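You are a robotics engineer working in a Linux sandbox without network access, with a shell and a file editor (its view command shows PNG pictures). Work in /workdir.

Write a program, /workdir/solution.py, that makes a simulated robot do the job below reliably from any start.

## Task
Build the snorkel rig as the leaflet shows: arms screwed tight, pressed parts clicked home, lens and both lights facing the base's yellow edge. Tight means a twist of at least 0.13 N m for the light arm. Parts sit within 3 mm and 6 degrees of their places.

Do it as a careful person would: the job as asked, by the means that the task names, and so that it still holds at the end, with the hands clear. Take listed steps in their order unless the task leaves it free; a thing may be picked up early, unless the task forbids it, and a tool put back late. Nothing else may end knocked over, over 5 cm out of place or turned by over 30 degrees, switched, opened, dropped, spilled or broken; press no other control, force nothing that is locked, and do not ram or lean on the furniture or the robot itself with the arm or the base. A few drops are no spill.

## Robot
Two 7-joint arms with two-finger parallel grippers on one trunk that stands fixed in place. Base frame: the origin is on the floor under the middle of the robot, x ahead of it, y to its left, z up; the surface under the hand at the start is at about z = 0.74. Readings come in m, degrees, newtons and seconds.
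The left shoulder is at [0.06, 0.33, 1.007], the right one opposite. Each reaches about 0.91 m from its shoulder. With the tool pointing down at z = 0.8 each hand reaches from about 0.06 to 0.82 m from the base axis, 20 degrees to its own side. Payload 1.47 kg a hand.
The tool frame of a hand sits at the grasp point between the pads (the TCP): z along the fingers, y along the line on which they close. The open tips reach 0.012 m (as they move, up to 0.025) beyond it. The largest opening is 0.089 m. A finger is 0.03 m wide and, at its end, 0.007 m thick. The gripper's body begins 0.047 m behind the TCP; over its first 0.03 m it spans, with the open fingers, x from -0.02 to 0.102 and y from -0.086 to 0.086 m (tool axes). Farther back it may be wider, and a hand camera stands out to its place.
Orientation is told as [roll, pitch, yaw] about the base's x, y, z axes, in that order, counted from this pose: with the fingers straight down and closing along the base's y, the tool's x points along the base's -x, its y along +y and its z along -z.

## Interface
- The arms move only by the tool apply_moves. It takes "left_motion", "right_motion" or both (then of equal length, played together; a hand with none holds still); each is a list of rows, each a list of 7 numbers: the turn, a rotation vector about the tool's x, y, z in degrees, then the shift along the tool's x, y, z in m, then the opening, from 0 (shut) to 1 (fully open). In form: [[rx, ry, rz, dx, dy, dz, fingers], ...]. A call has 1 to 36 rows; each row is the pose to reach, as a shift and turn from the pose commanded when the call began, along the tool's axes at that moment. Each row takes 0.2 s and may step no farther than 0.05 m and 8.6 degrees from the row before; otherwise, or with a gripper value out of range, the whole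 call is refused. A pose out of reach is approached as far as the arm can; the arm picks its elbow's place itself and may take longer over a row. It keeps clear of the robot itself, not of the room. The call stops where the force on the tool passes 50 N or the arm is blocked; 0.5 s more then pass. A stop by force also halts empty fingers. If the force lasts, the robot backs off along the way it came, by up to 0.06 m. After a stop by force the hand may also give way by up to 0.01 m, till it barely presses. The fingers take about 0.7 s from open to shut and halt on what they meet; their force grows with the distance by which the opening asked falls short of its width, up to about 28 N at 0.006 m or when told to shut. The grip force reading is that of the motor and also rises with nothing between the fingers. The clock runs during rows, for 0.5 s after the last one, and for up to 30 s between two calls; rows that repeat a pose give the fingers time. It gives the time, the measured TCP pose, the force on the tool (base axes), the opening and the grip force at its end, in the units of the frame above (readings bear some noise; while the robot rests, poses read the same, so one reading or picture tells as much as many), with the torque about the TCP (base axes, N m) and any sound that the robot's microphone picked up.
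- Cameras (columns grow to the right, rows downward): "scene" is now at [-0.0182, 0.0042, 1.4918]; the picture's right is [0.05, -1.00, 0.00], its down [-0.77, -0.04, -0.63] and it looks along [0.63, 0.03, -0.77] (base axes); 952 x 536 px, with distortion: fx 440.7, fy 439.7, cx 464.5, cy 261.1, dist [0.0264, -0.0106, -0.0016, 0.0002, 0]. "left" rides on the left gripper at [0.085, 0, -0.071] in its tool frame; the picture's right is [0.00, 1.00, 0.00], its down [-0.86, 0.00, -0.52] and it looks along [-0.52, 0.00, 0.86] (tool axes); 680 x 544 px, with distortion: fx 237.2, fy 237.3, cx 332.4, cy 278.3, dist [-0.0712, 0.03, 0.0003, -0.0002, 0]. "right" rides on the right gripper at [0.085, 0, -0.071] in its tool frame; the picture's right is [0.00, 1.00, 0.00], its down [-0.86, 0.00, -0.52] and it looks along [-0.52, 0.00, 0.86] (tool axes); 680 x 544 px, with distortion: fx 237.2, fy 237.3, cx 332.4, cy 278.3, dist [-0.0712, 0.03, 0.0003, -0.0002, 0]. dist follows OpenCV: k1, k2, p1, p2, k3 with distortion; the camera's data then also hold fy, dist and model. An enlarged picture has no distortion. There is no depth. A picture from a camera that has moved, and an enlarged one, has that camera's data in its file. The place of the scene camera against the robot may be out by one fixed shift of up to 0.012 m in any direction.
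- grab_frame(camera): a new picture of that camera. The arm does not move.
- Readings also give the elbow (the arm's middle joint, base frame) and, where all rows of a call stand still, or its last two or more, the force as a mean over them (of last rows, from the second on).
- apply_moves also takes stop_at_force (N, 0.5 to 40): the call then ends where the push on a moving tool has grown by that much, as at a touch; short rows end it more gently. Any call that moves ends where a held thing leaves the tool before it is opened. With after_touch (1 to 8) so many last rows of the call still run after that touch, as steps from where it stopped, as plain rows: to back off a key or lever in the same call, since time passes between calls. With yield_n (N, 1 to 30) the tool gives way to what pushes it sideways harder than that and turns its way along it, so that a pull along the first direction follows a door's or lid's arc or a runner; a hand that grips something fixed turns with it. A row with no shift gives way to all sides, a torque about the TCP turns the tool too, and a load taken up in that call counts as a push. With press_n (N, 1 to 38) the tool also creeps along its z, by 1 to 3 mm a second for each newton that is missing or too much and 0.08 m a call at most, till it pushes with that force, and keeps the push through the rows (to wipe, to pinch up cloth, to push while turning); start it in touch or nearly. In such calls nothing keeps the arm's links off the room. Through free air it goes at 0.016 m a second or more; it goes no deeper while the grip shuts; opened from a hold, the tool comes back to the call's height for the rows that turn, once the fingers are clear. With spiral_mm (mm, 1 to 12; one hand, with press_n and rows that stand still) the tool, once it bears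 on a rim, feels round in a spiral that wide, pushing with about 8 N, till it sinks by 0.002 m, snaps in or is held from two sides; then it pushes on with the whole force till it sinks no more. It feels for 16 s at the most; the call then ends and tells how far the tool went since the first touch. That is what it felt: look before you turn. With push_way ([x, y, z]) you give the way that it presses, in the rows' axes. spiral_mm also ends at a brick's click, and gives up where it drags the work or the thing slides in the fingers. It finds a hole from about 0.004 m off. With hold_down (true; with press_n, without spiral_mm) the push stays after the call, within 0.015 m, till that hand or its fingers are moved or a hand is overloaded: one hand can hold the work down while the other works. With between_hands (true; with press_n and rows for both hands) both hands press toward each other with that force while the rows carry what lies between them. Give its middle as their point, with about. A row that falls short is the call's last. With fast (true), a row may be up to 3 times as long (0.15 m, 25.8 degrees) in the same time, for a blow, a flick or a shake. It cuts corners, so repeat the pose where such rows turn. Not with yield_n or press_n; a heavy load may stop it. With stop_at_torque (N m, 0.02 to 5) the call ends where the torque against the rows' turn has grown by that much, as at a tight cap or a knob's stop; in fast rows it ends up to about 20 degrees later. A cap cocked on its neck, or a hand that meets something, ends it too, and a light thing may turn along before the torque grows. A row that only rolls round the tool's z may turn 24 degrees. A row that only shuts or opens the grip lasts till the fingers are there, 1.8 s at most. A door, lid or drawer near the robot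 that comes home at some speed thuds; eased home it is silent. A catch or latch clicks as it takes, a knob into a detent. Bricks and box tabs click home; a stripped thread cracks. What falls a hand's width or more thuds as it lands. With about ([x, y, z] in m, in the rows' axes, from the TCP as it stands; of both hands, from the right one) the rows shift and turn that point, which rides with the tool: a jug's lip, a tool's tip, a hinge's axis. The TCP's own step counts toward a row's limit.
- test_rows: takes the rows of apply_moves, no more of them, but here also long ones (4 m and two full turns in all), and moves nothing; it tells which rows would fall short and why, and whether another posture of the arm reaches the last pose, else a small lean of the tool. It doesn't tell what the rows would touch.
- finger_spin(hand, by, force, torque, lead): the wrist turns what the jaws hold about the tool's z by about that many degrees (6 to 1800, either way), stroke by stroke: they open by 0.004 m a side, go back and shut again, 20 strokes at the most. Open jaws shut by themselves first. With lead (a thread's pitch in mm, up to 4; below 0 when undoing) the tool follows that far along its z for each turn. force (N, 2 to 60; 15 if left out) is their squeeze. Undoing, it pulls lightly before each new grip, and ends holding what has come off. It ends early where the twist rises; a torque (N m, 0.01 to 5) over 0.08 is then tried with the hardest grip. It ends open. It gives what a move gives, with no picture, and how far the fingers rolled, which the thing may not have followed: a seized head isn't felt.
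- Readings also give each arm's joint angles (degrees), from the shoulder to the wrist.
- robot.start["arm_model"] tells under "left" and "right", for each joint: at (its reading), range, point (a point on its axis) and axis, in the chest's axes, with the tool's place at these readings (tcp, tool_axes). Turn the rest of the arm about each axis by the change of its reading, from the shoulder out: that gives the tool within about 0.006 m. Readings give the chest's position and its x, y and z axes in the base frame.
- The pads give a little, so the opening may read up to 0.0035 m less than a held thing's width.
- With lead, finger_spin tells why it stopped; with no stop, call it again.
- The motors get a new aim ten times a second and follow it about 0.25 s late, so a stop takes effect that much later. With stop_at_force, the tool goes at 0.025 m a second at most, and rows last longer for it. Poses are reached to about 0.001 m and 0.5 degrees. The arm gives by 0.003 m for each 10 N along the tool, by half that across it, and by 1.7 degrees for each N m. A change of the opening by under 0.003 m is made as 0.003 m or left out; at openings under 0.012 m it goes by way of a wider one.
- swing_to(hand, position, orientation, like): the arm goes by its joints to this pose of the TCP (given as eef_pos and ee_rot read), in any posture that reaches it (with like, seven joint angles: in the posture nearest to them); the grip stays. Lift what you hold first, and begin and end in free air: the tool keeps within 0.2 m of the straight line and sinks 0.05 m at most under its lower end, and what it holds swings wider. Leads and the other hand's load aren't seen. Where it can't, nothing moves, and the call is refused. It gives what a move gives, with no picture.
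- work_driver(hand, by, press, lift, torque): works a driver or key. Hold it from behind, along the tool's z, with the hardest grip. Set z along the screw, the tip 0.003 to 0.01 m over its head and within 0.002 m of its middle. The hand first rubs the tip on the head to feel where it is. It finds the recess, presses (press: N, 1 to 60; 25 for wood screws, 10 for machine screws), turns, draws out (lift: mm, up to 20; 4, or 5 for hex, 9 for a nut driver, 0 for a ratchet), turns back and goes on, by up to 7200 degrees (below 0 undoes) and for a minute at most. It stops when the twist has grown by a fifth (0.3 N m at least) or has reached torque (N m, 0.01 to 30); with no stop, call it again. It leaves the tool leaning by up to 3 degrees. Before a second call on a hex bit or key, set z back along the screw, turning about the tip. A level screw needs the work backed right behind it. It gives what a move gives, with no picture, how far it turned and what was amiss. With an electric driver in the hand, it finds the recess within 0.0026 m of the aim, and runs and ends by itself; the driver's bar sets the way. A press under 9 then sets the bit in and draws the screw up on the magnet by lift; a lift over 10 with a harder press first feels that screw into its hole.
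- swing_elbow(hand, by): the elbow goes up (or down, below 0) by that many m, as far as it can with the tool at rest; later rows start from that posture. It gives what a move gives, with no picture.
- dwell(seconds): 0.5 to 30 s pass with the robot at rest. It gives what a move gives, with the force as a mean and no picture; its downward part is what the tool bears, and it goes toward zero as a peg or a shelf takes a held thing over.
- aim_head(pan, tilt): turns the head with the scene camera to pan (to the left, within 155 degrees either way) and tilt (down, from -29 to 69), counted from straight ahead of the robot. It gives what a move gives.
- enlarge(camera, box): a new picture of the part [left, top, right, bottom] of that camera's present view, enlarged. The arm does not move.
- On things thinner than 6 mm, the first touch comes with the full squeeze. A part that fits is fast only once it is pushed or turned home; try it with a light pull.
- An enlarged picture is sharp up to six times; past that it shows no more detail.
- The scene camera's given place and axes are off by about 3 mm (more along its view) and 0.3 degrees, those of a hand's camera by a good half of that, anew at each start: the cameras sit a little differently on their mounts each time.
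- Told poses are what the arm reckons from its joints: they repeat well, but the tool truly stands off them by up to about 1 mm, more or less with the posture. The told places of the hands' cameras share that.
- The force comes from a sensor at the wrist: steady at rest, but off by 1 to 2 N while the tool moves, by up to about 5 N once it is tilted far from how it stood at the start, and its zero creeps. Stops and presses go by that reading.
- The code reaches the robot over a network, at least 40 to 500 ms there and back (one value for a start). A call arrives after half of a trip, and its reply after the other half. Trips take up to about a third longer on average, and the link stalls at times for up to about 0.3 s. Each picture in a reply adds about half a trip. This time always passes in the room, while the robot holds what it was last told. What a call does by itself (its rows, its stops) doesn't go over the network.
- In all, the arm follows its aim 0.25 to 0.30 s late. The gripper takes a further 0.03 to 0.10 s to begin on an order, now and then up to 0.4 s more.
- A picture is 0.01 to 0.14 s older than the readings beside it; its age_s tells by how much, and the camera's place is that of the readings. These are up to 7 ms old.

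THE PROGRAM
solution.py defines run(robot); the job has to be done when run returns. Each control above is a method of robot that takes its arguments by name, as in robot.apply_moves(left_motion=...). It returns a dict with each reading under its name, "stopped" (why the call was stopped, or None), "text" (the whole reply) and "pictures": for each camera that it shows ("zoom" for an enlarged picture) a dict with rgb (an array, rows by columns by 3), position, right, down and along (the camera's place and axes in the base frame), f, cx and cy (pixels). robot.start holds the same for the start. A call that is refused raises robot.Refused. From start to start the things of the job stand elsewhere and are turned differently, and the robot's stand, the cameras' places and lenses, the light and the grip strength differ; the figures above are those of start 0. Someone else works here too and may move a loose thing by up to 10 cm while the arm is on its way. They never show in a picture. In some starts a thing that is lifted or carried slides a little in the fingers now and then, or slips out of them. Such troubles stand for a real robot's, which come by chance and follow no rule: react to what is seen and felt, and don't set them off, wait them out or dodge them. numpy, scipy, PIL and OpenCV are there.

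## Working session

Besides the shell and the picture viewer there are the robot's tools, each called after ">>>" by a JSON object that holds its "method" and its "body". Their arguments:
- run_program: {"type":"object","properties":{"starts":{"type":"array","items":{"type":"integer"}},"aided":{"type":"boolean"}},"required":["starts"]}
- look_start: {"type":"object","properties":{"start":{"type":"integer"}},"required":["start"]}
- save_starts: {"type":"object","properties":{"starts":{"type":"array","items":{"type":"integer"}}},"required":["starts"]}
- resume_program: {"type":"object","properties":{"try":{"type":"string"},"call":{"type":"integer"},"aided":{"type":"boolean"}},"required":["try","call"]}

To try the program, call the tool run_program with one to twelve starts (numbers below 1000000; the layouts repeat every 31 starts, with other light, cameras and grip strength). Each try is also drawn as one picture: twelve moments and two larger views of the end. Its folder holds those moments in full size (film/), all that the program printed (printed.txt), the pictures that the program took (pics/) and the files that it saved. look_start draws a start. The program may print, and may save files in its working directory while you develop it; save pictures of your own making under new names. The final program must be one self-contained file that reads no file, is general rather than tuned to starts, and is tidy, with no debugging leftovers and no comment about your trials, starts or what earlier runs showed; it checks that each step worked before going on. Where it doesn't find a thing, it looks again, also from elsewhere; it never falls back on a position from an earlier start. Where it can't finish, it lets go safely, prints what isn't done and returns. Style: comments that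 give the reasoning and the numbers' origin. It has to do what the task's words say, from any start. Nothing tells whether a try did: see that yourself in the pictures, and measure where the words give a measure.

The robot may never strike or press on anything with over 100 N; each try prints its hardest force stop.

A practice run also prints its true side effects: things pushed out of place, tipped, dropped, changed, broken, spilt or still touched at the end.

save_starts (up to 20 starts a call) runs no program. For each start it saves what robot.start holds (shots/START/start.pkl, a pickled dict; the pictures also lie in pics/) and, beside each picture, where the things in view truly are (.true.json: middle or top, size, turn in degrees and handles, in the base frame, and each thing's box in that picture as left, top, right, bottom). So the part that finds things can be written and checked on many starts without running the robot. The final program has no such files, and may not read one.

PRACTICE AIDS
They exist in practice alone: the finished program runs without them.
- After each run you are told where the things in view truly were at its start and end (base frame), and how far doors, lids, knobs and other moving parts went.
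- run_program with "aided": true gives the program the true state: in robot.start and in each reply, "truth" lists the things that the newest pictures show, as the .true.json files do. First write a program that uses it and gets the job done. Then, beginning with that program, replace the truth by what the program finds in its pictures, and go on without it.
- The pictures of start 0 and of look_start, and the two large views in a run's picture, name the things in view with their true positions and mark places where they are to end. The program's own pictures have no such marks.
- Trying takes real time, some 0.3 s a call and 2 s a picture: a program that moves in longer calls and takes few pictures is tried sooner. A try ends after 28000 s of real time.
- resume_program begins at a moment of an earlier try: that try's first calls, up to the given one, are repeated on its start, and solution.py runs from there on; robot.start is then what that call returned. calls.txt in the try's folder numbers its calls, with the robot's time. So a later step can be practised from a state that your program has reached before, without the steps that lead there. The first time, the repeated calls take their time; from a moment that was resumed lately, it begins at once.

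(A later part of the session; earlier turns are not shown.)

View /workdir/pics/m.png

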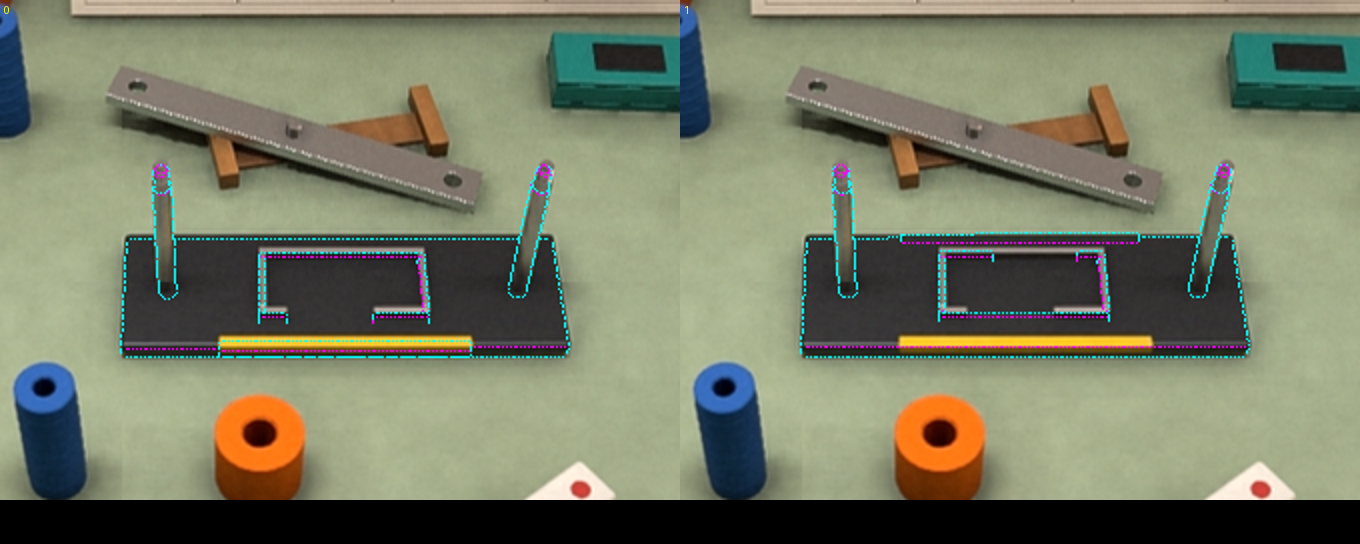

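```bash
cd /workdir && ls && ls src dev && wc -l src/* && cat src/00_head.py src/10_shapes.py
```

```text
dev
pics
runs
shots
solution.py
src
start0
dev:
bund2.py
bundle.py
col.pkl
col2.py
colplot.py
colstat.py
core.py
exp1.py
exp2.py
exp3.py
exp_common.py
fit1.pkl
fit1.py
fit2.pkl
fit2.py
fitfinger.py
furn.py
lg
lib0.py
mk
mkexp.py
mont.py
ortho.py
ov.py
pmodels.py
reach0.py
reach1.py
t_cal.py
t_dbg.py
t_find.py
t_mock.py
t_plan.py
t_survey.py
tlib.py
trace.py

src:
00_head.py
10_shapes.py
15_parts.py
20_fit.py
25_find.py
28_bench.py
29_camera.py
30_hand.py
40_plan.py
50_work.py
    9 src/00_head.py
  234 src/10_shapes.py
  291 src/15_parts.py
  167 src/20_fit.py
  144 src/25_find.py
  139 src/28_bench.py
   87 src/29_camera.py
  132 src/30_hand.py
  203 src/40_plan.py
  304 src/50_work.py
 1710 total
import functools
import itertools

import cv2
import numpy as np
from scipy.linalg import block_diag
from scipy.spatial import cKDTree
from scipy.spatial.transform import Rotation

# ----------------------------------------------------------------------------------------------
# Rigid poses and shapes
# ----------------------------------------------------------------------------------------------

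MM = 1e-3
UP = np.array([0.0, 0.0, 1.0])


def unit(v):
    v = np.asarray(v, float)
    return v / np.maximum(np.linalg.norm(v, axis=-1, keepdims=True), 1e-12)


def turn(axis, degrees):
    return Rotation.from_rotvec(unit(axis) * degrees, degrees=True).as_matrix()


def pose(position=(0, 0, 0), rotation=None):
    T = np.eye(4)
    T[:3, 3] = position
    if rotation is not None:
        T[:3, :3] = rotation
    return T


def upright(x, y, z, yaw=0.0):
    return pose((x, y, z), turn(UP, yaw))


def inverse(T):
    return pose(-T[:3, :3].T @ T[:3, 3], T[:3, :3].T)


def carry(T, points):
    return np.asarray(points, float) @ T[:3, :3].T + T[:3, 3]


def shifted(T, by):
    return pose(T[:3, 3] + by, T[:3, :3])


def yaw_of(T):
    return np.degrees(np.arctan2(T[1, 0], T[0, 0]))


def lean_of(T):
    return np.degrees(np.arccos(np.clip(T[2, 2], -1, 1)))


def angle_between(A, B):
    return np.degrees(np.arccos(np.clip((np.trace(A[:3, :3].T @ B[:3, :3]) - 1) / 2, -1, 1)))


def distance(A, B):
    return np.linalg.norm(A[:3, 3] - B[:3, 3])


def wrapped(degrees, period=360.0):
    return (degrees + period / 2) % period - period / 2


def spaced(low, high, step):
    """The middles of equal pieces of low..high that are about one step long."""
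    n = max(1, int(round((high - low) / step)))
    return low + (np.arange(n) + 0.5) * (high - low) / n


class Shape:
    """A rigid thing made of boxes and turned pieces (sizes given in mm, kept in m).

    It holds what the rest needs of it: solids (what hides things and what a hand may hit), edge
    samples (to fit its pose in a picture) and coloured skin samples (to find and recognise it).
    """

    def __init__(self, build, step):
        self.step = step
        self.solids, self.rims, self.barrels, self.patches = [], [], [], []
        build(self)

        def stacked(rows, width, lengths):
            table = np.vstack(rows).astype(float) if rows else np.zeros((0, width))
            table[:, lengths] *= MM
            return table
        self.solids = stacked(self.solids, 7, [0, 1, 2, 3, 4, 5])
        self.rims = stacked(self.rims, 15, [0, 1, 2, 12])
        self.barrels = stacked(self.barrels, 9, [0, 1, 2, 6])
        self.patches = stacked(self.patches, 8, [0, 1, 2])
        self.colours = set(self.patches[:, 6])
        self.hull = np.vstack([self.rims[:, :3] + self.rims[:, 12:13] * self.rims[:, i:i + 3] for i in (6, 9)])
        low, high = self.hull.min(0), self.hull.max(0)
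        self.middle, self.top = (low + high) / 2, high[2]
        self.radius = np.linalg.norm(self.hull - self.middle, axis=1).max()

    def _rim(self, points, along, side1, side2, bevel, weight):
        n = len(points)
        self.rims.append(np.c_[points, np.broadcast_to(along, (n, 3)), np.broadcast_to(side1, (n, 3)),
                               np.broadcast_to(side2, (n, 3)), np.tile([bevel, weight, len(self.solids)], (n, 1))])

    def _patch(self, points, normals, colour):
        if colour:
            n = len(points)
            self.patches.append(np.c_[points, np.broadcast_to(normals, (n, 3)),
                                      np.tile([COLOUR_INDEX[colour], len(self.solids)], (n, 1))])

    def box(self, x, y, z, colour=None, bevel=0.0, weight=1.0):
        low, high = np.sort(np.array([x, y, z], float), axis=1).T
        middle, half, axes = (low + high) / 2, (high - low) / 2, np.eye(3)
        for i in range(3):
            j, k = (i + 1) % 3, (i + 2) % 3
            run = spaced(-half[i] + bevel, half[i] - bevel, self.step)[:, None] * axes[i]
            for sj, sk in itertools.product((-1, 1), repeat=2):
                corner = middle + sj * (half[j] - bevel) * axes[j] + sk * (half[k] - bevel) * axes[k]
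                self._rim(corner + run, axes[i], sj * axes[j], sk * axes[k], bevel, weight)
            a, b = np.meshgrid(spaced(-half[j], half[j], 2 * self.step), spaced(-half[k], half[k], 2 * self.step))
            for s in (-1, 1):
                self._patch(middle + s * half[i] * axes[i] + a.reshape(-1, 1) * axes[j] + b.reshape(-1, 1) * axes[k],
                            s * axes[i], colour)
        self.solids.append([*middle, *half, -1])
        return self

    def turned(self, profile, colour=None, at=(0, 0, 0), axis=2, weight=1.0):
        """profile: (radius, height) corners from the bottom's middle, up the outside, to the top's middle."""
        profile, at, axes = np.array(profile, float), np.array(at, float), np.eye(3)
        w, u, v = axes[axis], axes[(axis + 1) % 3], axes[(axis + 2) % 3]
        edge = np.diff(profile, axis=0)
        normal = unit(np.c_[edge[:, 1], -edge[:, 0]])

        def spokes(radius, step):
            angle = spaced(0, 2 * np.pi, min(step / max(radius, 1e-6), np.pi / 6))[:, None]
            return np.cos(angle) * u + np.sin(angle) * v

        for i in range(1, len(profile) - 1):
            out = spokes(profile[i, 0], self.step)
            self._rim(at + profile[i, 0] * out + profile[i, 1] * w, np.cross(w, out),
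                      normal[i - 1, 0] * out + normal[i - 1, 1] * w, normal[i, 0] * out + normal[i, 1] * w, 0.0, weight)
        for i, (start, way) in enumerate(zip(profile, edge)):
            if normal[i, 0] > 0.999:
                run = spaced(start[1], start[1] + way[1], self.step)[:, None]
                self.barrels.append(np.c_[at + run * w, np.tile([*w, start[0], weight, len(self.solids)], (len(run), 1))])
            if normal[i, 0] > -0.5:
                for t in spaced(0, 1, 2 * self.step / np.linalg.norm(way)):
                    radius, height = start + t * way
                    out = spokes(radius, 2 * self.step)
                    self._patch(at + radius * out + height * w, normal[i, 0] * out + normal[i, 1] * w, colour)
        low, high, radius = profile[:, 1].min(), profile[:, 1].max(), profile[:, 0].max()
        self.solids.append([*(at + w * (low + high) / 2), *(radius * (u + v) + w * (high - low) / 2), axis])
        return self

    def rod(self, radius, z, colour=None, at=(0, 0, 0), axis=2, chamfer=0.0, weight=1.0):
        top = [(radius, z[1] - chamfer), (radius - chamfer, z[1])] if chamfer else [(radius, z[1])]
        return self.turned([(0, z[0]), (radius, z[0]), *top, (0, z[1])], colour, at, axis, weight)

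    def hides(self, points, eye, owners=None):
        """Which of the points lie behind one of the solids (their own left out) as seen from eye."""
        ray = eye - points
        hidden = np.zeros(len(points), bool)
        ray = np.where(np.abs(ray) < 1e-9, 1e-9, ray)
        for n, solid in enumerate(self.solids):
            start, half, axis = points - solid[:3], solid[3:6] - 0.15 * MM, int(solid[6])
            a, b = (-half - start) / ray, (half - start) / ray
            enter, leave = np.minimum(a, b).max(1), np.maximum(a, b).min(1)
            if axis >= 0:
                flat = [i for i in range(3) if i != axis]
                s, r = start[:, flat], ray[:, flat]
                rr, sr = (r * r).sum(1), (s * r).sum(1)
                square = sr * sr - rr * ((s * s).sum(1) - half[flat[0]] ** 2)
                root = np.sqrt(np.maximum(square, 0))
                enter, leave = np.maximum(enter, (-sr - root) / rr), np.minimum(leave, (-sr + root) / rr)
            hit = (leave > np.maximum(enter, 0)) & (enter < 1)
            hidden |= hit if owners is None else hit & (owners != n)
        return hidden

    def gap(self, points):
        """Distance from each point to the nearest solid; below 0 inside."""
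        best = np.full(len(points), np.inf)
        for solid in self.solids:
            d, axis = np.abs(points - solid[:3]), int(solid[6])
            if axis >= 0:
                i, j = (axis + 1) % 3, (axis + 2) % 3
                d = np.c_[np.hypot(d[:, i], d[:, j]) - solid[3 + i], d[:, axis] - solid[3 + axis]]
            else:
                d = d - solid[3:6]
            best = np.minimum(best, np.linalg.norm(np.maximum(d, 0), axis=1) + np.minimum(d.max(1), 0))
        return best

    def edges(self, eye):
        """Edge samples that face the eye: points, tangents, weights, outward ways (0 at creases), owners."""
        core, along, side1, side2 = (self.rims[:, i:i + 3] for i in (0, 3, 6, 9))
        bevel, weight, owner = self.rims[:, 12:].T
        sight = unit(eye - core)
        front1, front2 = (side1 * sight).sum(1) > 0.03, (side2 * sight).sum(1) > 0.03
        between = unit(side1 + side2)
        across = unit(np.cross(along, sight))
        across *= np.sign((across * between).sum(1))[:, None]
        crease = front1 & front2
        points = core + bevel[:, None] * np.where(crease[:, None], between, across)
        # A crease is only a change of shade spread over the bevel, so it counts less than an outline.
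        parts = [(points, along, weight * np.where(crease, 0.35, 1.0), across * ~crease[:, None], owner)]
        parts[0] = tuple(a[(front1 | front2) & (weight > 0)] for a in parts[0])
        barrels = self.barrels[self.barrels[:, 7] > 0]
        core, along, radius = barrels[:, :3], barrels[:, 3:6], barrels[:, 6:7]
        sight = eye - core
        sight -= along * (sight * along).sum(1, keepdims=True)
        sine = np.minimum(radius / np.maximum(np.linalg.norm(sight, axis=1, keepdims=True), 1e-9), 1)
        for s in (-1, 1):
            out = unit(sight) * sine + s * np.cross(along, unit(sight)) * np.sqrt(1 - sine ** 2)
            parts.append(tuple(a[sine[:, 0] < 0.9] for a in (core + radius * out, along, barrels[:, 7], out, barrels[:, 8])))
        return [np.concatenate(column) for column in zip(*parts)]

    def seen_edges(self, eye):
        *columns, owner = self.edges(eye)
        free = ~self.hides(columns[0], eye, owner)
        return [column[free] for column in columns]

    def seen_skin(self, eye):
        """Skin samples in sight: points, colour numbers and how squarely each faces the eye."""
        facing = (self.patches[:, 3:6] * unit(eye - self.patches[:, :3])).sum(1)
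        skin, facing = self.patches[facing > 0.15], facing[facing > 0.15]
        free = ~self.hides(skin[:, :3], eye, skin[:, 7])
        return skin[free, :3], skin[free, 6].astype(int), facing[free]


def hidden_by(things, points, eye):
    """Which points (base frame) lie behind any of these (shape, pose) pairs."""
    hidden = np.zeros(len(points), bool)
    ray = eye - points
    for shape, T in things:
        offset = carry(T, shape.middle) - points
        t = np.clip((offset * ray).sum(1) / (ray * ray).sum(1), 0, 1)
        near = (np.linalg.norm(offset - t[:, None] * ray, axis=1) < shape.radius) & ~hidden
        if near.any():
            back = inverse(T)
            hidden[near] = shape.hides(carry(back, points[near]), carry(back, eye))
    return hidden
```

```bash
cd /workdir && cat src/15_parts.py src/20_fit.py
```

```text
# ----------------------------------------------------------------------------------------------
# The parts of the kit
#
# Sizes are in mm, measured on the kit with the hand cameras. Each part's frame stands on its
# bottom with z up, x along the base and -y toward the yellow edge, as the leaflet has it.
# ----------------------------------------------------------------------------------------------

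# Hue and its tolerance (degrees), then the ranges of saturation and value, measured on the kit
# with each camera's colours scaled so that the green table reads TABLE_RGB. The greys have no hue:
# they are told from the table by their tint and from each other mostly by their outlines.
TABLE_RGB = np.array([146.0, 160.0, 140.0])
COLOURS = {
    "orange": (24, 7, (0.80, 1.0), (0.15, 1.0)),
    "wood": (26, 7, (0.45, 0.76), (0.15, 0.8)),
    "red": (4, 11, (0.45, 1.0), (0.15, 1.0)),
    "yellow": (47, 7, (0.50, 1.0), (0.25, 1.0)),
    "green": (88, 10, (0.38, 1.0), (0.20, 1.0)),
    "teal": (173, 18, (0.38, 1.0), (0.10, 0.8)),
    "blue": (213, 12, (0.45, 1.0), (0.10, 1.0)),
    "purple": (280, 18, (0.27, 1.0), (0.10, 0.9)),
    "black": (0, 180, (0.0, 1.0), (0.0, 0.20)),
    "slate": (0, 180, (0.0, 0.25), (0.08, 0.40)),
    "steel": (0, 180, (0.0, 0.24), (0.2, 1.0)),
    "clear": (0, 180, (0.0, 0.16), (0.28, 0.65)),
    "white": (0, 180, (0.0, 0.17), (0.36, 1.0)),
}
COLOUR_INDEX = {name: i for i, name in enumerate(COLOURS)}


def base_shape(s):
    s.box((-125, 125), (-40, 40), (0, 10), "slate", 1.8).box((-70, 70), (-42, -35.5), (4.7, 10.2), "yellow", 0.3)
    for side in (-1, 1):
        s.rod(5, (10, 100), "steel", (100 * side, 0, 0)).rod(4, (100, 114), "steel", (100 * side, 0, 0), chamfer=1.15)
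        s.box((44.3 * side, 47.8 * side), (-20, 20), (8, 16.5), "steel", 0.5)
    s.box((-47.8, 47.8), (20, 23.5), (8, 16.5), "steel", 0.5)
    for x in ((-47.8, -32.5), (16.3, 47.8)):
        s.box(x, (-23.5, -20), (8, 16.5), "steel", 0.5)


def housing_shape(s):
    for side in (-1, 1):
        s.box((-43, 43), (19 * side, 15.8 * side), (0, 42), "clear", 0.6)
        s.box((43 * side, 39.8 * side), (-15.8, 15.8), (0, 42), "clear", 0.6)
        s.box((-8 + 21.5 * side, -8 + 18.9 * side), (-32, -19), (0, 30), "black", 0.5)
        for y in ((-32, -29.2), (-23.5, -19)):
            s.box((-8 + 14.3 * side, -8 + 18.9 * side), y, (0, 30), "black", 0.5)
    s.box((23.85, 26.5), (-15.8, 15.8), (3.2, 40), "clear", 0.6)
    s.box((-39.8, 39.8), (-15.8, 15.8), (0, 3.2), "clear", weight=0)
    s.box((-26.9, 10.9), (-32, -19), (0, 3.4), "black", 0.5)
    s.rod(13.3, (-23.2, -19), None, (-8, 0, 21.8), axis=1, weight=0.3)


def camera_shape(s):
    s.box((-31, 31), (-12.1, 15), (0, 52), "white", 2.9)
    s.rod(5, (51, 52.4), "red", (18, 1.5, 0)).rod(12, (-14.6, -11), "black", (1, 0, 20.5), axis=1)
    s.box((-25, 25), (14, 15.2), (8, 44), "black", weight=0.3)


def cartridge_shape(s):
    s.box((-6, 6), (-14.5, 14.5), (0, 52), "purple", 1.0)


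def lid_shape(s):
    s.box((-46.5, 46.5), (-22.5, 22.5), (0, 25), "teal", 1.5).box((-21, 21), (-10.7, 10.7), (24, 26), "black", 0.5)


def filter_shape(s):
    s.box((-18, 18), (-2.5, 2.5), (0, 36), "red", 0.6).box((-10.8, 10.8), (-2.2, 2.2), (35, 68), "red", 0.6)


def grip_shape(s):
    s.turned([(0, 0), (5.5, 0), (15, 0), (15, 85), (5.5, 85), (0, 85)], "blue")


def bar_shape(s):
    s.box((-116, 116), (-14, 14), (0, 8), "steel", 0.7).rod(4, (8, 17), "steel", chamfer=0.8)
    for x in (-100, 100):
        s.rod(6, (7.9, 8.05), None, (x, 0, 0))


def arm_shape(s):
    s.rod(13, (0, 16)).rod(7.8, (16, 104), "black").rod(5, (104, 114), "steel", chamfer=1.0)


def float_shape(s):
    s.turned([(0, 0), (22, 0), (23, 1), (23, 41), (22, 42), (9.7, 42), (8.65, 40.9), (0, 40.9)], "orange")


def level_shape(s):
    s.rod(13.1, (0, 7), "black").rod(13, (7, 17), "green", chamfer=1.4)


def light_shape(s):
    s.turned([(0, -30.5), (14.5, -30.5), (16, -29), (16, 28), (13, 31), (0, 31)], "yellow", (0, 0, 29), axis=1)
    s.rod(16.6, (-29, -16), "black", (0, 0, 29), axis=1).rod(11, (0, 20), "black")


def stand_shape(s):
    s.box((-35, 35), (-25, 25), (0, 16), "wood", 0.5)


def board_shape(s):
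    s.box((-70, 70), (-98, 98), (0, 12), "wood", 1.0)


def rest_shape(s):
    s.box((-59, 59), (-11, 11), (0, 4), "wood")
    for x in (-65, 65):
        s.box((x - 6, x + 6), (-25, 25), (0, 14), "wood", 0.5)


def leaflet_shape(s):
    s.box((-210, 210), (0, 3), (0, 300), "white")


def tip_reach(width):
    """How far the fingertips stand beyond the TCP at an opening, as felt on the table."""
    return np.interp(width / MM, (30, 45, 60, 75, 89), (24.6, 23.4, 21, 17.2, 12)) * MM


@functools.cache
def finger_shape(opening):
    """Both fingers in the tool frame at an opening in whole mm, as the hand cameras show them on average:
    pad, plate and rib, whose edges are exact, and the links behind them, which only hide things."""
    half, tip = opening / 2, tip_reach(opening * MM) / MM - 1.4

    def build(s):
        for side in (-1, 1):
            s.box((-14.5, 14.8), (side * half, side * (half + 2.6)), (tip - 36, tip + 0.1), None, 0.3)
            s.box((-14.7, 15.3), (side * (half + 2.4), side * (half + 7.6)), (tip - 39, tip - 0.1), None, 0.5)
            s.box((-8, 8.2), (side * (half + 7), side * (half + 13.7)), (tip - 39, tip - 6), None, 0.3)
            s.box((-15, 15), (side * (half + 2), side * (half + 40)), (tip - 70, tip - 32), weight=0)
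    return Shape(build, 1.0)


@functools.cache
def gripper_shape(opening):
    """The room that a hand takes up in its tool frame at an opening in whole mm, measured in the head camera.

    All but the fingers is drawn some 5 mm too large, since it is known less well.
    """
    half, tip = opening / 2, tip_reach(opening * MM) / MM
    elbow, elbow_z = 57 + 0.41 * opening, -33 - 0.33 * opening

    def build(s):
        for side in (-1, 1):
            s.box((-15, 15), (side * half, side * (half + 7.5)), (tip - 39, tip))
            s.box((-8, 8), (side * (half + 7), side * (half + 13.5)), (tip - 55, tip - 8))
            s.box((-15, 15), (side * half, side * (half + 17)), (tip - 58, tip - 37))
            s.box((-12, 12), (side * (half + 15), side * (half + elbow + 15) / 2), (-90, tip - 42))
            s.box((-12, 12), (side * 40, side * elbow), (-100, (tip - 42 + elbow_z) / 2))
        s.box((-30, 30), (-55, 55), (-80, -44)).box((-59, 42), (-55, 55), (-135, -75))
        s.box((68, 114), (-20, 20), (-105, -55)).box((30, 95), (-20, 20), (-128, -85))
        s.rod(60, (-310, -130))
    return Shape(build, 200.0)


X, Y, Z = np.eye(3)
BLOCK_SIDES = (Y, -Y, X, -X, Z)
DEPTHS = np.array([5.5, 8.5, 11.5, 16, 22, 30, 42]) * MM  # how far the tips may pass over a face


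def resting(down):
    """The rotation that lays a part with this direction of its own pointing down."""
    return Rotation.align_vectors([-UP], [unit(down)])[0].as_matrix()


class Kind:
    """One sort of thing: its shapes, the colour to seek it by, the ways it can lie and be held.

    period is the turn about its z after which it is the same again (0 if round). usual and fallen
    name its own directions that may point down as it is laid out, and after a fall; raised is how
    high its holder stands it. A pinch is a closing axis and the block (x, y, z ranges) between the
    two faces that the pads may press on; on a round part these faces are lines.
    """

    def __init__(self, name, build, colour, count=1, period=360, usual=(-Z,), fallen=(), raised=0.0, pinches=(),
                 stable=()):
        self.name, self.colour, self.count, self.period, self.raised = name, colour, count, period, raised * MM
        self.usual, self.fallen = [resting(d) for d in usual], [resting(d) for d in fallen]
        self.stable = [resting(d) for d in stable] or self.usual + self.fallen
        self.shape = Shape(build, 2.0 if name != "leaflet" else 8.0)
        self.rough = Shape(build, min(max(3.0, self.shape.radius / MM / 20), 8.0))
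        self.cloud = np.vstack([self.rough.hull[::2], self.rough.patches[:, :3]])
        self.spins = [pose(rotation=turn(UP, angle)) for angle in range(0, 360, period or 15)]
        self.grasps = [grasp for pinch in pinches for grasp in self.grasps_on(*pinch)]

    @staticmethod
    def grasps_on(axis, *block):
        """(tool pose in the part's frame, width, firmness) for every way round to pinch this block.

        Firmness is the depth of the grip; on a mere stub it counts half, and the stub may also
        lie near a corner of the pads, which lets a leaning hand reach down to it.
        """
        low, high = np.array(block, float).T * MM
        middle, width = (low + high) / 2, (high - low) @ axis
        face = np.stack(np.meshgrid(*np.linspace(low, high, 25).T), -1).reshape(-1, 3) - middle
        stub = (high - low).max() < 0.012
        for closing, angle, aside in itertools.product((axis, -axis), range(0, 360, 10), (-0.01, 0, 0.01) if stub else (0,)):
            along = turn(closing, angle) @ (Y if axis[2] else -Z)
            across = np.cross(closing, along)
            covered = face[np.abs(face @ across - aside) < 0.012] @ along
            for depth in DEPTHS[DEPTHS < np.ptp(covered) + 0.012]:
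                tcp = middle + across * aside + along * (covered.min() + depth - tip_reach(width))
                yield pose(tcp, np.c_[across, closing, along]), width, min(depth, 6 * MM) / 2 if stub else depth

    def lying(self, rotation, x, y, floor):
        """Its pose with this rotation and its middle over (x, y), resting on a level floor."""
        lowest = (self.shape.hull @ rotation[2]).min()
        middle = rotation @ self.shape.middle
        return pose((x - middle[0], y - middle[1], floor - lowest), rotation)

    def all_yaws(self, rotations, place, floor, step=None):
        """Poses at a place for these rotations, by default in steps that move its ends by some 5 mm."""
        step = step or np.clip(np.degrees(5 * MM / self.shape.radius), 3, 10)
        return [self.lying(turn(UP, yaw) @ R, *place[:2], floor) for R in rotations
                for yaw in np.arange(0, max(self.period, 1) if abs(R[2, 2]) > 0.999 else 360, step)]


def round_pinch(radius, z):
    return [(Y, (0, 0), (-radius, radius), z)]


# In the order in which they are sought: plain and large things first, so that the greys are
# looked for only where nothing else explains the picture.
KINDS = {kind.name: kind for kind in (
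    Kind("leaflet", leaflet_shape, "white", usual=[turn(X, 30) @ -Z]),
    Kind("base", base_shape, "slate"),
    Kind("float", float_shape, "orange", 4, 0, fallen=[X], pinches=round_pinch(23, (0, 42))),
    Kind("grip", grip_shape, "blue", 2, 0, fallen=[X], pinches=round_pinch(15, (0, 85))),
    Kind("lid", lid_shape, "teal", 1, 180, fallen=(Z, Y, X),
         pinches=[(Y, (-45, 45), (-22.5, 22.5), (0, 25)), (Z, (-45, 45), (-22, 22), (0, 25))]),
    Kind("cartridge", cartridge_shape, "purple", 1, 180, fallen=(X, Y),
         pinches=[(axis, (-6, 6), (-14.5, 14.5), (0, 52)) for axis in (X, Y)]),
    Kind("level", level_shape, "green", 1, 0, fallen=(X, Z), pinches=round_pinch(13, (0, 17))),
    # A light rests on its barrel and its socket, 80 degrees over, unless it leans on something.
    Kind("light", light_shape, "yellow", 2, usual=[turn(Y, a) @ -Z for a in (80, -80, 55, -55, 105, -105)],
         fallen=(-Z, Y, -Y), pinches=[(Y, (-9, 9), (-31, 31), (20, 38)), (X, (-16, 16), (-14, 27), (29, 29))],
         stable=(-Z, turn(Y, 80) @ -Z, turn(Y, -80) @ -Z)),
    Kind("filter", filter_shape, "red", 1, 180, fallen=[Y], raised=6,
         pinches=[(axis, (-10.8, 10.8), (-2.2, 2.2), (38, 68)) for axis in (X, Y)]),
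    Kind("board", board_shape, "wood", 1, 180),
    Kind("stand", stand_shape, "wood", 1, 180),
    Kind("rest", rest_shape, "wood", 1, 180),
    Kind("arm", arm_shape, "black", 2, 0, fallen=[turn(Y, -3.4) @ X], raised=12, pinches=round_pinch(7.8, (20, 104))),
    Kind("bar", bar_shape, "steel", 1, 180, fallen=(Y, turn(Y, 4.4) @ Z), stable=[-Z],
         pinches=[(Y, (-15, 15), (-14, 14), (0, 8)), (X, (-4, 4), (0, 0), (8, 17))]),
    Kind("camera", camera_shape, "white", fallen=BLOCK_SIDES,
         pinches=[(axis, (-31, 31), (-12.1, 15), (0, 52)) for axis in (X, Y)], stable=(-Z, Y, X, -X)),
    # The housing is held across the cartridge's compartment, where the filter holder leaves it bare.
    Kind("housing", housing_shape, "clear", fallen=BLOCK_SIDES,
         pinches=[(Y, (19, 43), (-19, 19), (0, 42)), (Z, (19, 43), (-19, 19), (0, 42))], stable=(-Z, Y, X, -X)),
)}


class Seat:
    """Where a part belongs on the base (mm), and how it goes there.

    It slides the last travel mm in or on the receiver, an earlier seat's part or else the base.
    short is how far above the seat the hand has to let go; lean the lean that costs as much as a limit.
    """

    def __init__(self, name, place, travel, receiver=None, short=0.0, lean=18.0):
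        self.kind, self.place, self.receiver = KINDS[name], pose(np.array(place) * MM), receiver
        self.travel, self.short, self.lean = travel * MM, short * MM, lean
        self.thing = None

    def pose(self, bench):
        """Its pose in the room, by where the receiver actually sits."""
        if self.receiver is None:
            return bench.base.pose @ self.place
        return self.receiver.thing.pose @ inverse(self.receiver.place) @ self.place


def leaflet_steps():
    """The leaflet's steps 2 to 10; within a step the order is free."""
    housing = Seat("housing", (0, 0, 10), 6.5)
    bar = Seat("bar", (0, 0, 95), 19)
    arms = [Seat("arm", (x, 0, 103), 11, lean=0.5) for x in (-100, 100)]
    floats = [[Seat("float", (x, 0, z), 217 - z, arm, short) for x, arm in zip((-100, 100), arms)]
              for z, short in ((119, 12), (161, 0))]
    return [
        [housing],
        [Seat("cartridge", (33.15, 0, 13.2), 39, housing)], [Seat("camera", (-8, 0, 13.2), 39, housing)],
        [Seat("lid", (0, 0, 45), 20.5, housing)],
        [Seat("filter", (-8, -26.35, 13.4), 58, housing)],
        [Seat("grip", (x, 0, 10), 104) for x in (-100, 100)],
        [bar], arms, *floats,
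        [Seat("level", (0, 0, 103), 9, bar)],
        [Seat("light", (x, 0, 207), 10, arm, lean=32) for x, arm in zip((-100, 100), arms)],
    ]
# ----------------------------------------------------------------------------------------------
# Pictures, and fitting a shape's edges to them
# ----------------------------------------------------------------------------------------------

def sample(image, uv):
    """Bilinear values of an image at an (..., 2) array of pixel places."""
    flat = np.asarray(uv, np.float32).reshape(-1, 2)
    n = len(flat)
    padded = np.zeros((max(1, -(-n // 1024)) * 1024, 2), np.float32)
    padded[:n] = flat
    values = cv2.remap(image, padded.reshape(-1, 1024, 2), None, cv2.INTER_LINEAR, borderMode=cv2.BORDER_REPLICATE)
    return values.reshape(len(padded), *image.shape[2:])[:n].reshape(*np.shape(uv)[:-1], *image.shape[2:])


class View:
    """One picture with its camera. mount is the camera's true pose in its told one."""

    def __init__(self, picture, mount=None, blockers=()):
        self.rgb = np.ascontiguousarray(picture["rgb"])
        self.size = np.array(self.rgb.shape[1::-1])
        axes = np.array([picture["right"], picture["down"], picture["along"]], float).T
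        self.told = pose(picture["position"], Rotation.from_matrix(axes).as_matrix())
        self.focal = np.array([picture["f"], picture.get("fy", picture["f"])], float)
        self.centre = np.array([picture["cx"], picture["cy"]], float)
        self.dist = np.array(picture["dist"], float) if picture.get("dist") is not None else None
        self.blockers = list(blockers)
        self.remount(np.eye(4) if mount is None else mount)
        self.smooth = cv2.GaussianBlur(self.rgb.astype(np.float32), (0, 0), 0.8)

    def remount(self, mount):
        self.pose = self.told @ mount
        self.eye = self.pose[:3, 3]

    def depth(self, points):
        return (points - self.eye) @ self.pose[:3, 2]

    def project(self, points):
        local = (points - self.eye) @ self.pose[:3, :3]
        xy = local[..., :2] / np.maximum(local[..., 2:], 1e-3)
        if self.dist is not None:
            k1, k2, p1, p2, k3 = self.dist
            x, y = xy[..., 0], xy[..., 1]
            r2 = x * x + y * y
            k = 1 + r2 * (k1 + np.minimum(r2, 4) * (k2 + r2 * k3))
            xy = np.stack([x * k + 2 * p1 * x * y + p2 * (r2 + 2 * x * x),
                           y * k + p1 * (r2 + 2 * y * y) + 2 * p2 * x * y], -1)
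        return xy * self.focal + self.centre

    def on_level(self, uv, z):
        """Where the rays through these pixels meet the level plane at height z."""
        xy = (np.asarray(uv, float).reshape(-1, 2) - self.centre) / self.focal
        if self.dist is not None:
            xy = cv2.undistortPoints(xy[:, None], np.eye(3), self.dist)[:, 0]
        ray = np.c_[xy, np.ones(len(xy))] @ self.pose[:3, :3].T
        return self.eye + ray * ((z - self.eye[2]) / np.minimum(ray[:, 2:], -1e-3))

    def inside(self, uv, margin=2):
        return ((uv > margin) & (uv < self.size - 1 - margin)).all(-1)

    def shows(self, points, others=()):
        """Which points are in the frame and behind neither the hand nor the other things."""
        shown = self.inside(self.project(points)) & (self.depth(points) > 0.02)
        shown[shown] = ~hidden_by([*self.blockers, *others], points[shown], self.eye)
        return shown

    def metres_per_pixel(self, point):
        return np.linalg.norm(point - self.eye) / self.focal[0] * (self.depth(point) / np.linalg.norm(point - self.eye))

    def edges_of(self, shape, T, others=()):
        """The shape's edge samples in sight: points, tangents, weights and outward ways (base frame)."""
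        points, along, weight, out = shape.seen_edges(carry(inverse(T), self.eye))
        points, along, out = carry(T, points), along @ T[:3, :3].T, out @ T[:3, :3].T
        # An edge seen end-on is too short in the picture to be measured.
        weight = weight * (1 - (along * unit(self.eye - points)).sum(1) ** 2)
        keep = self.shows(points, others) & (weight > 0.03)
        return points[keep], along[keep], weight[keep], out[keep]

    def measure(self, points, along, reach):
        """Looks across each edge sample, reach metres to either side, for the edge in the picture.

        Gives the way across (base frame), how far along it the edge lies, and how clear it is (0..1).
        """
        across = unit(np.cross(along, points - self.eye))
        uv = self.project(points)
        tangent = unit(self.project(points + along * 1e-4) - uv)
        normal = np.c_[-tangent[:, 1], tangent[:, 0]]
        gain = ((self.project(points + across * 1e-4) - uv) * normal).sum(1) / 1e-4
        across, gain = across * np.sign(gain)[:, None], np.abs(gain)
        span = max(reach * np.median(gain), 2.0)
        stride = max(1.0, span / 14)
        steps = np.arange(-int(span / stride) - 2, int(span / stride) + 3) * stride
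        line = uv[:, None] + steps[None, :, None] * normal[:, None]
        profile = sum(sample(self.smooth, line + k * tangent[:, None]) for k in (-3, -1.5, 0, 1.5, 3)) / 5
        change = (profile[:, 2:] - profile[:, :-2]) * self.inside(line[:, 1:-1], 1)[..., None]
        slope = np.linalg.norm(change, axis=2)
        left, mid, right = slope[:, :-2], slope[:, 1:-1], slope[:, 2:]
        # Contrast is a ratio, so that edges count alike in light and shade; the 20 keeps the grain in black
        # places from passing for edges. 0.05 is above the grain and the soft rim of a shadow.
        contrast = np.linalg.norm(change[:, 1:-1] / (profile[:, 2:-2] + 20), axis=2)
        clear = np.where((mid >= left) & (mid > right) & (contrast > 0.05), contrast / (contrast + 0.15), 0)
        best = (clear * np.exp(-(steps[2:-2] / span) ** 2)).argmax(1)
        left, mid, right, clear = (a[np.arange(len(best)), best] for a in (left, mid, right, clear))
        offset = steps[2:-2][best] + stride * 0.5 * (left - right) / np.minimum(left - 2 * mid + right, -1e-6)
        return across, np.where(clear > 0, offset / gain, 0), clear


def nudged(T, delta, about):
    """T turned by delta[:3] (a rotation vector) about a point and shifted by delta[3:]."""
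    R = Rotation.from_rotvec(delta[:3]).as_matrix()
    return pose(about + R @ (T[:3, 3] - about) + delta[3:], R @ T[:3, :3])


def offset_from(T, prior, about):
    """The delta with which nudged takes prior to T."""
    step = T @ inverse(prior)
    return np.r_[Rotation.from_matrix(step[:3, :3]).as_rotvec(), carry(step, about) - about]


def stiffness(degrees, millimetres, axes=np.eye(3)):
    """What is known beforehand about a pose: its spreads about and along three axes, as a weight matrix."""
    spread = np.r_[np.radians(np.broadcast_to(degrees, 3)), np.broadcast_to(millimetres, 3) * MM]
    frame = np.kron(np.eye(2), axes)
    return frame @ np.diag(spread ** -2.0) @ frame.T


def edge_rows(view, things, reach, about, others=()):
    """Least-squares rows for a common small move of some (shape, pose) pairs, from one view."""
    found = [view.edges_of(shape, T, [*others, *things[:i], *things[i + 1:]]) for i, (shape, T) in enumerate(things)]
    points, along, weight, _ = (np.concatenate(column) for column in zip(*found))
    if len(points) < 6:
        return np.zeros((0, 6)), np.zeros(0), np.zeros(0), np.zeros(0)
    across, miss, clear = view.measure(points, along, reach)
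    noise = max(0.1 * MM, 0.4 * view.metres_per_pixel(points.mean(0)))
    # Errors along one edge go together, so a view counts as some 40 readings however many samples it has.
    worth = weight * min(1.0, 40 / weight.sum()) / noise ** 2
    return np.c_[np.cross(points - about, across), across], miss, worth, clear


def robust_step(J, miss, worth, reach, known, drift):
    """Least squares with a prior, in which edges that miss by much of the reach soon stop counting."""
    delta = np.zeros(J.shape[1])
    for _ in range(4):
        w = worth / (1 + ((miss - J @ delta) / (0.35 * reach)) ** 2) ** 2
        delta = np.linalg.solve(J.T @ (J * w[:, None]) + known, J.T @ (w * miss) - known @ drift)
    return delta


def fit(views, things, known, reach=3 * MM, others=(), prior=None):
    """Moves the (shape, pose) pairs as one body till their edges lie on those in the views.

    Gives the first one's pose and the share of the edges in sight that were met.
    """
    shape, T = things[0]
    prior = T if prior is None else prior
    riders = [(s, inverse(T) @ P) for s, P in things]
    about = carry(prior, shape.middle)
    finest = max(0.5 * MM, 1.5 * min(view.metres_per_pixel(about) for view in views))
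    met = 0.0
    for reach in [*np.geomspace(max(reach, finest), finest, 5), finest]:
        rows = [edge_rows(view, [(s, T @ P) for s, P in riders], reach, about, others) for view in views]
        J, miss, worth, clear = (np.concatenate(column) for column in zip(*rows))
        if len(miss) == 0:
            return T, 0.0
        delta = robust_step(J, miss, worth * clear, reach, known, offset_from(T, prior, about))
        T = nudged(T, delta, about)
        met = np.average((clear > 0) * np.exp(-((miss - J @ delta) / (0.7 * finest)) ** 2), weights=worth)
    return T, met
```

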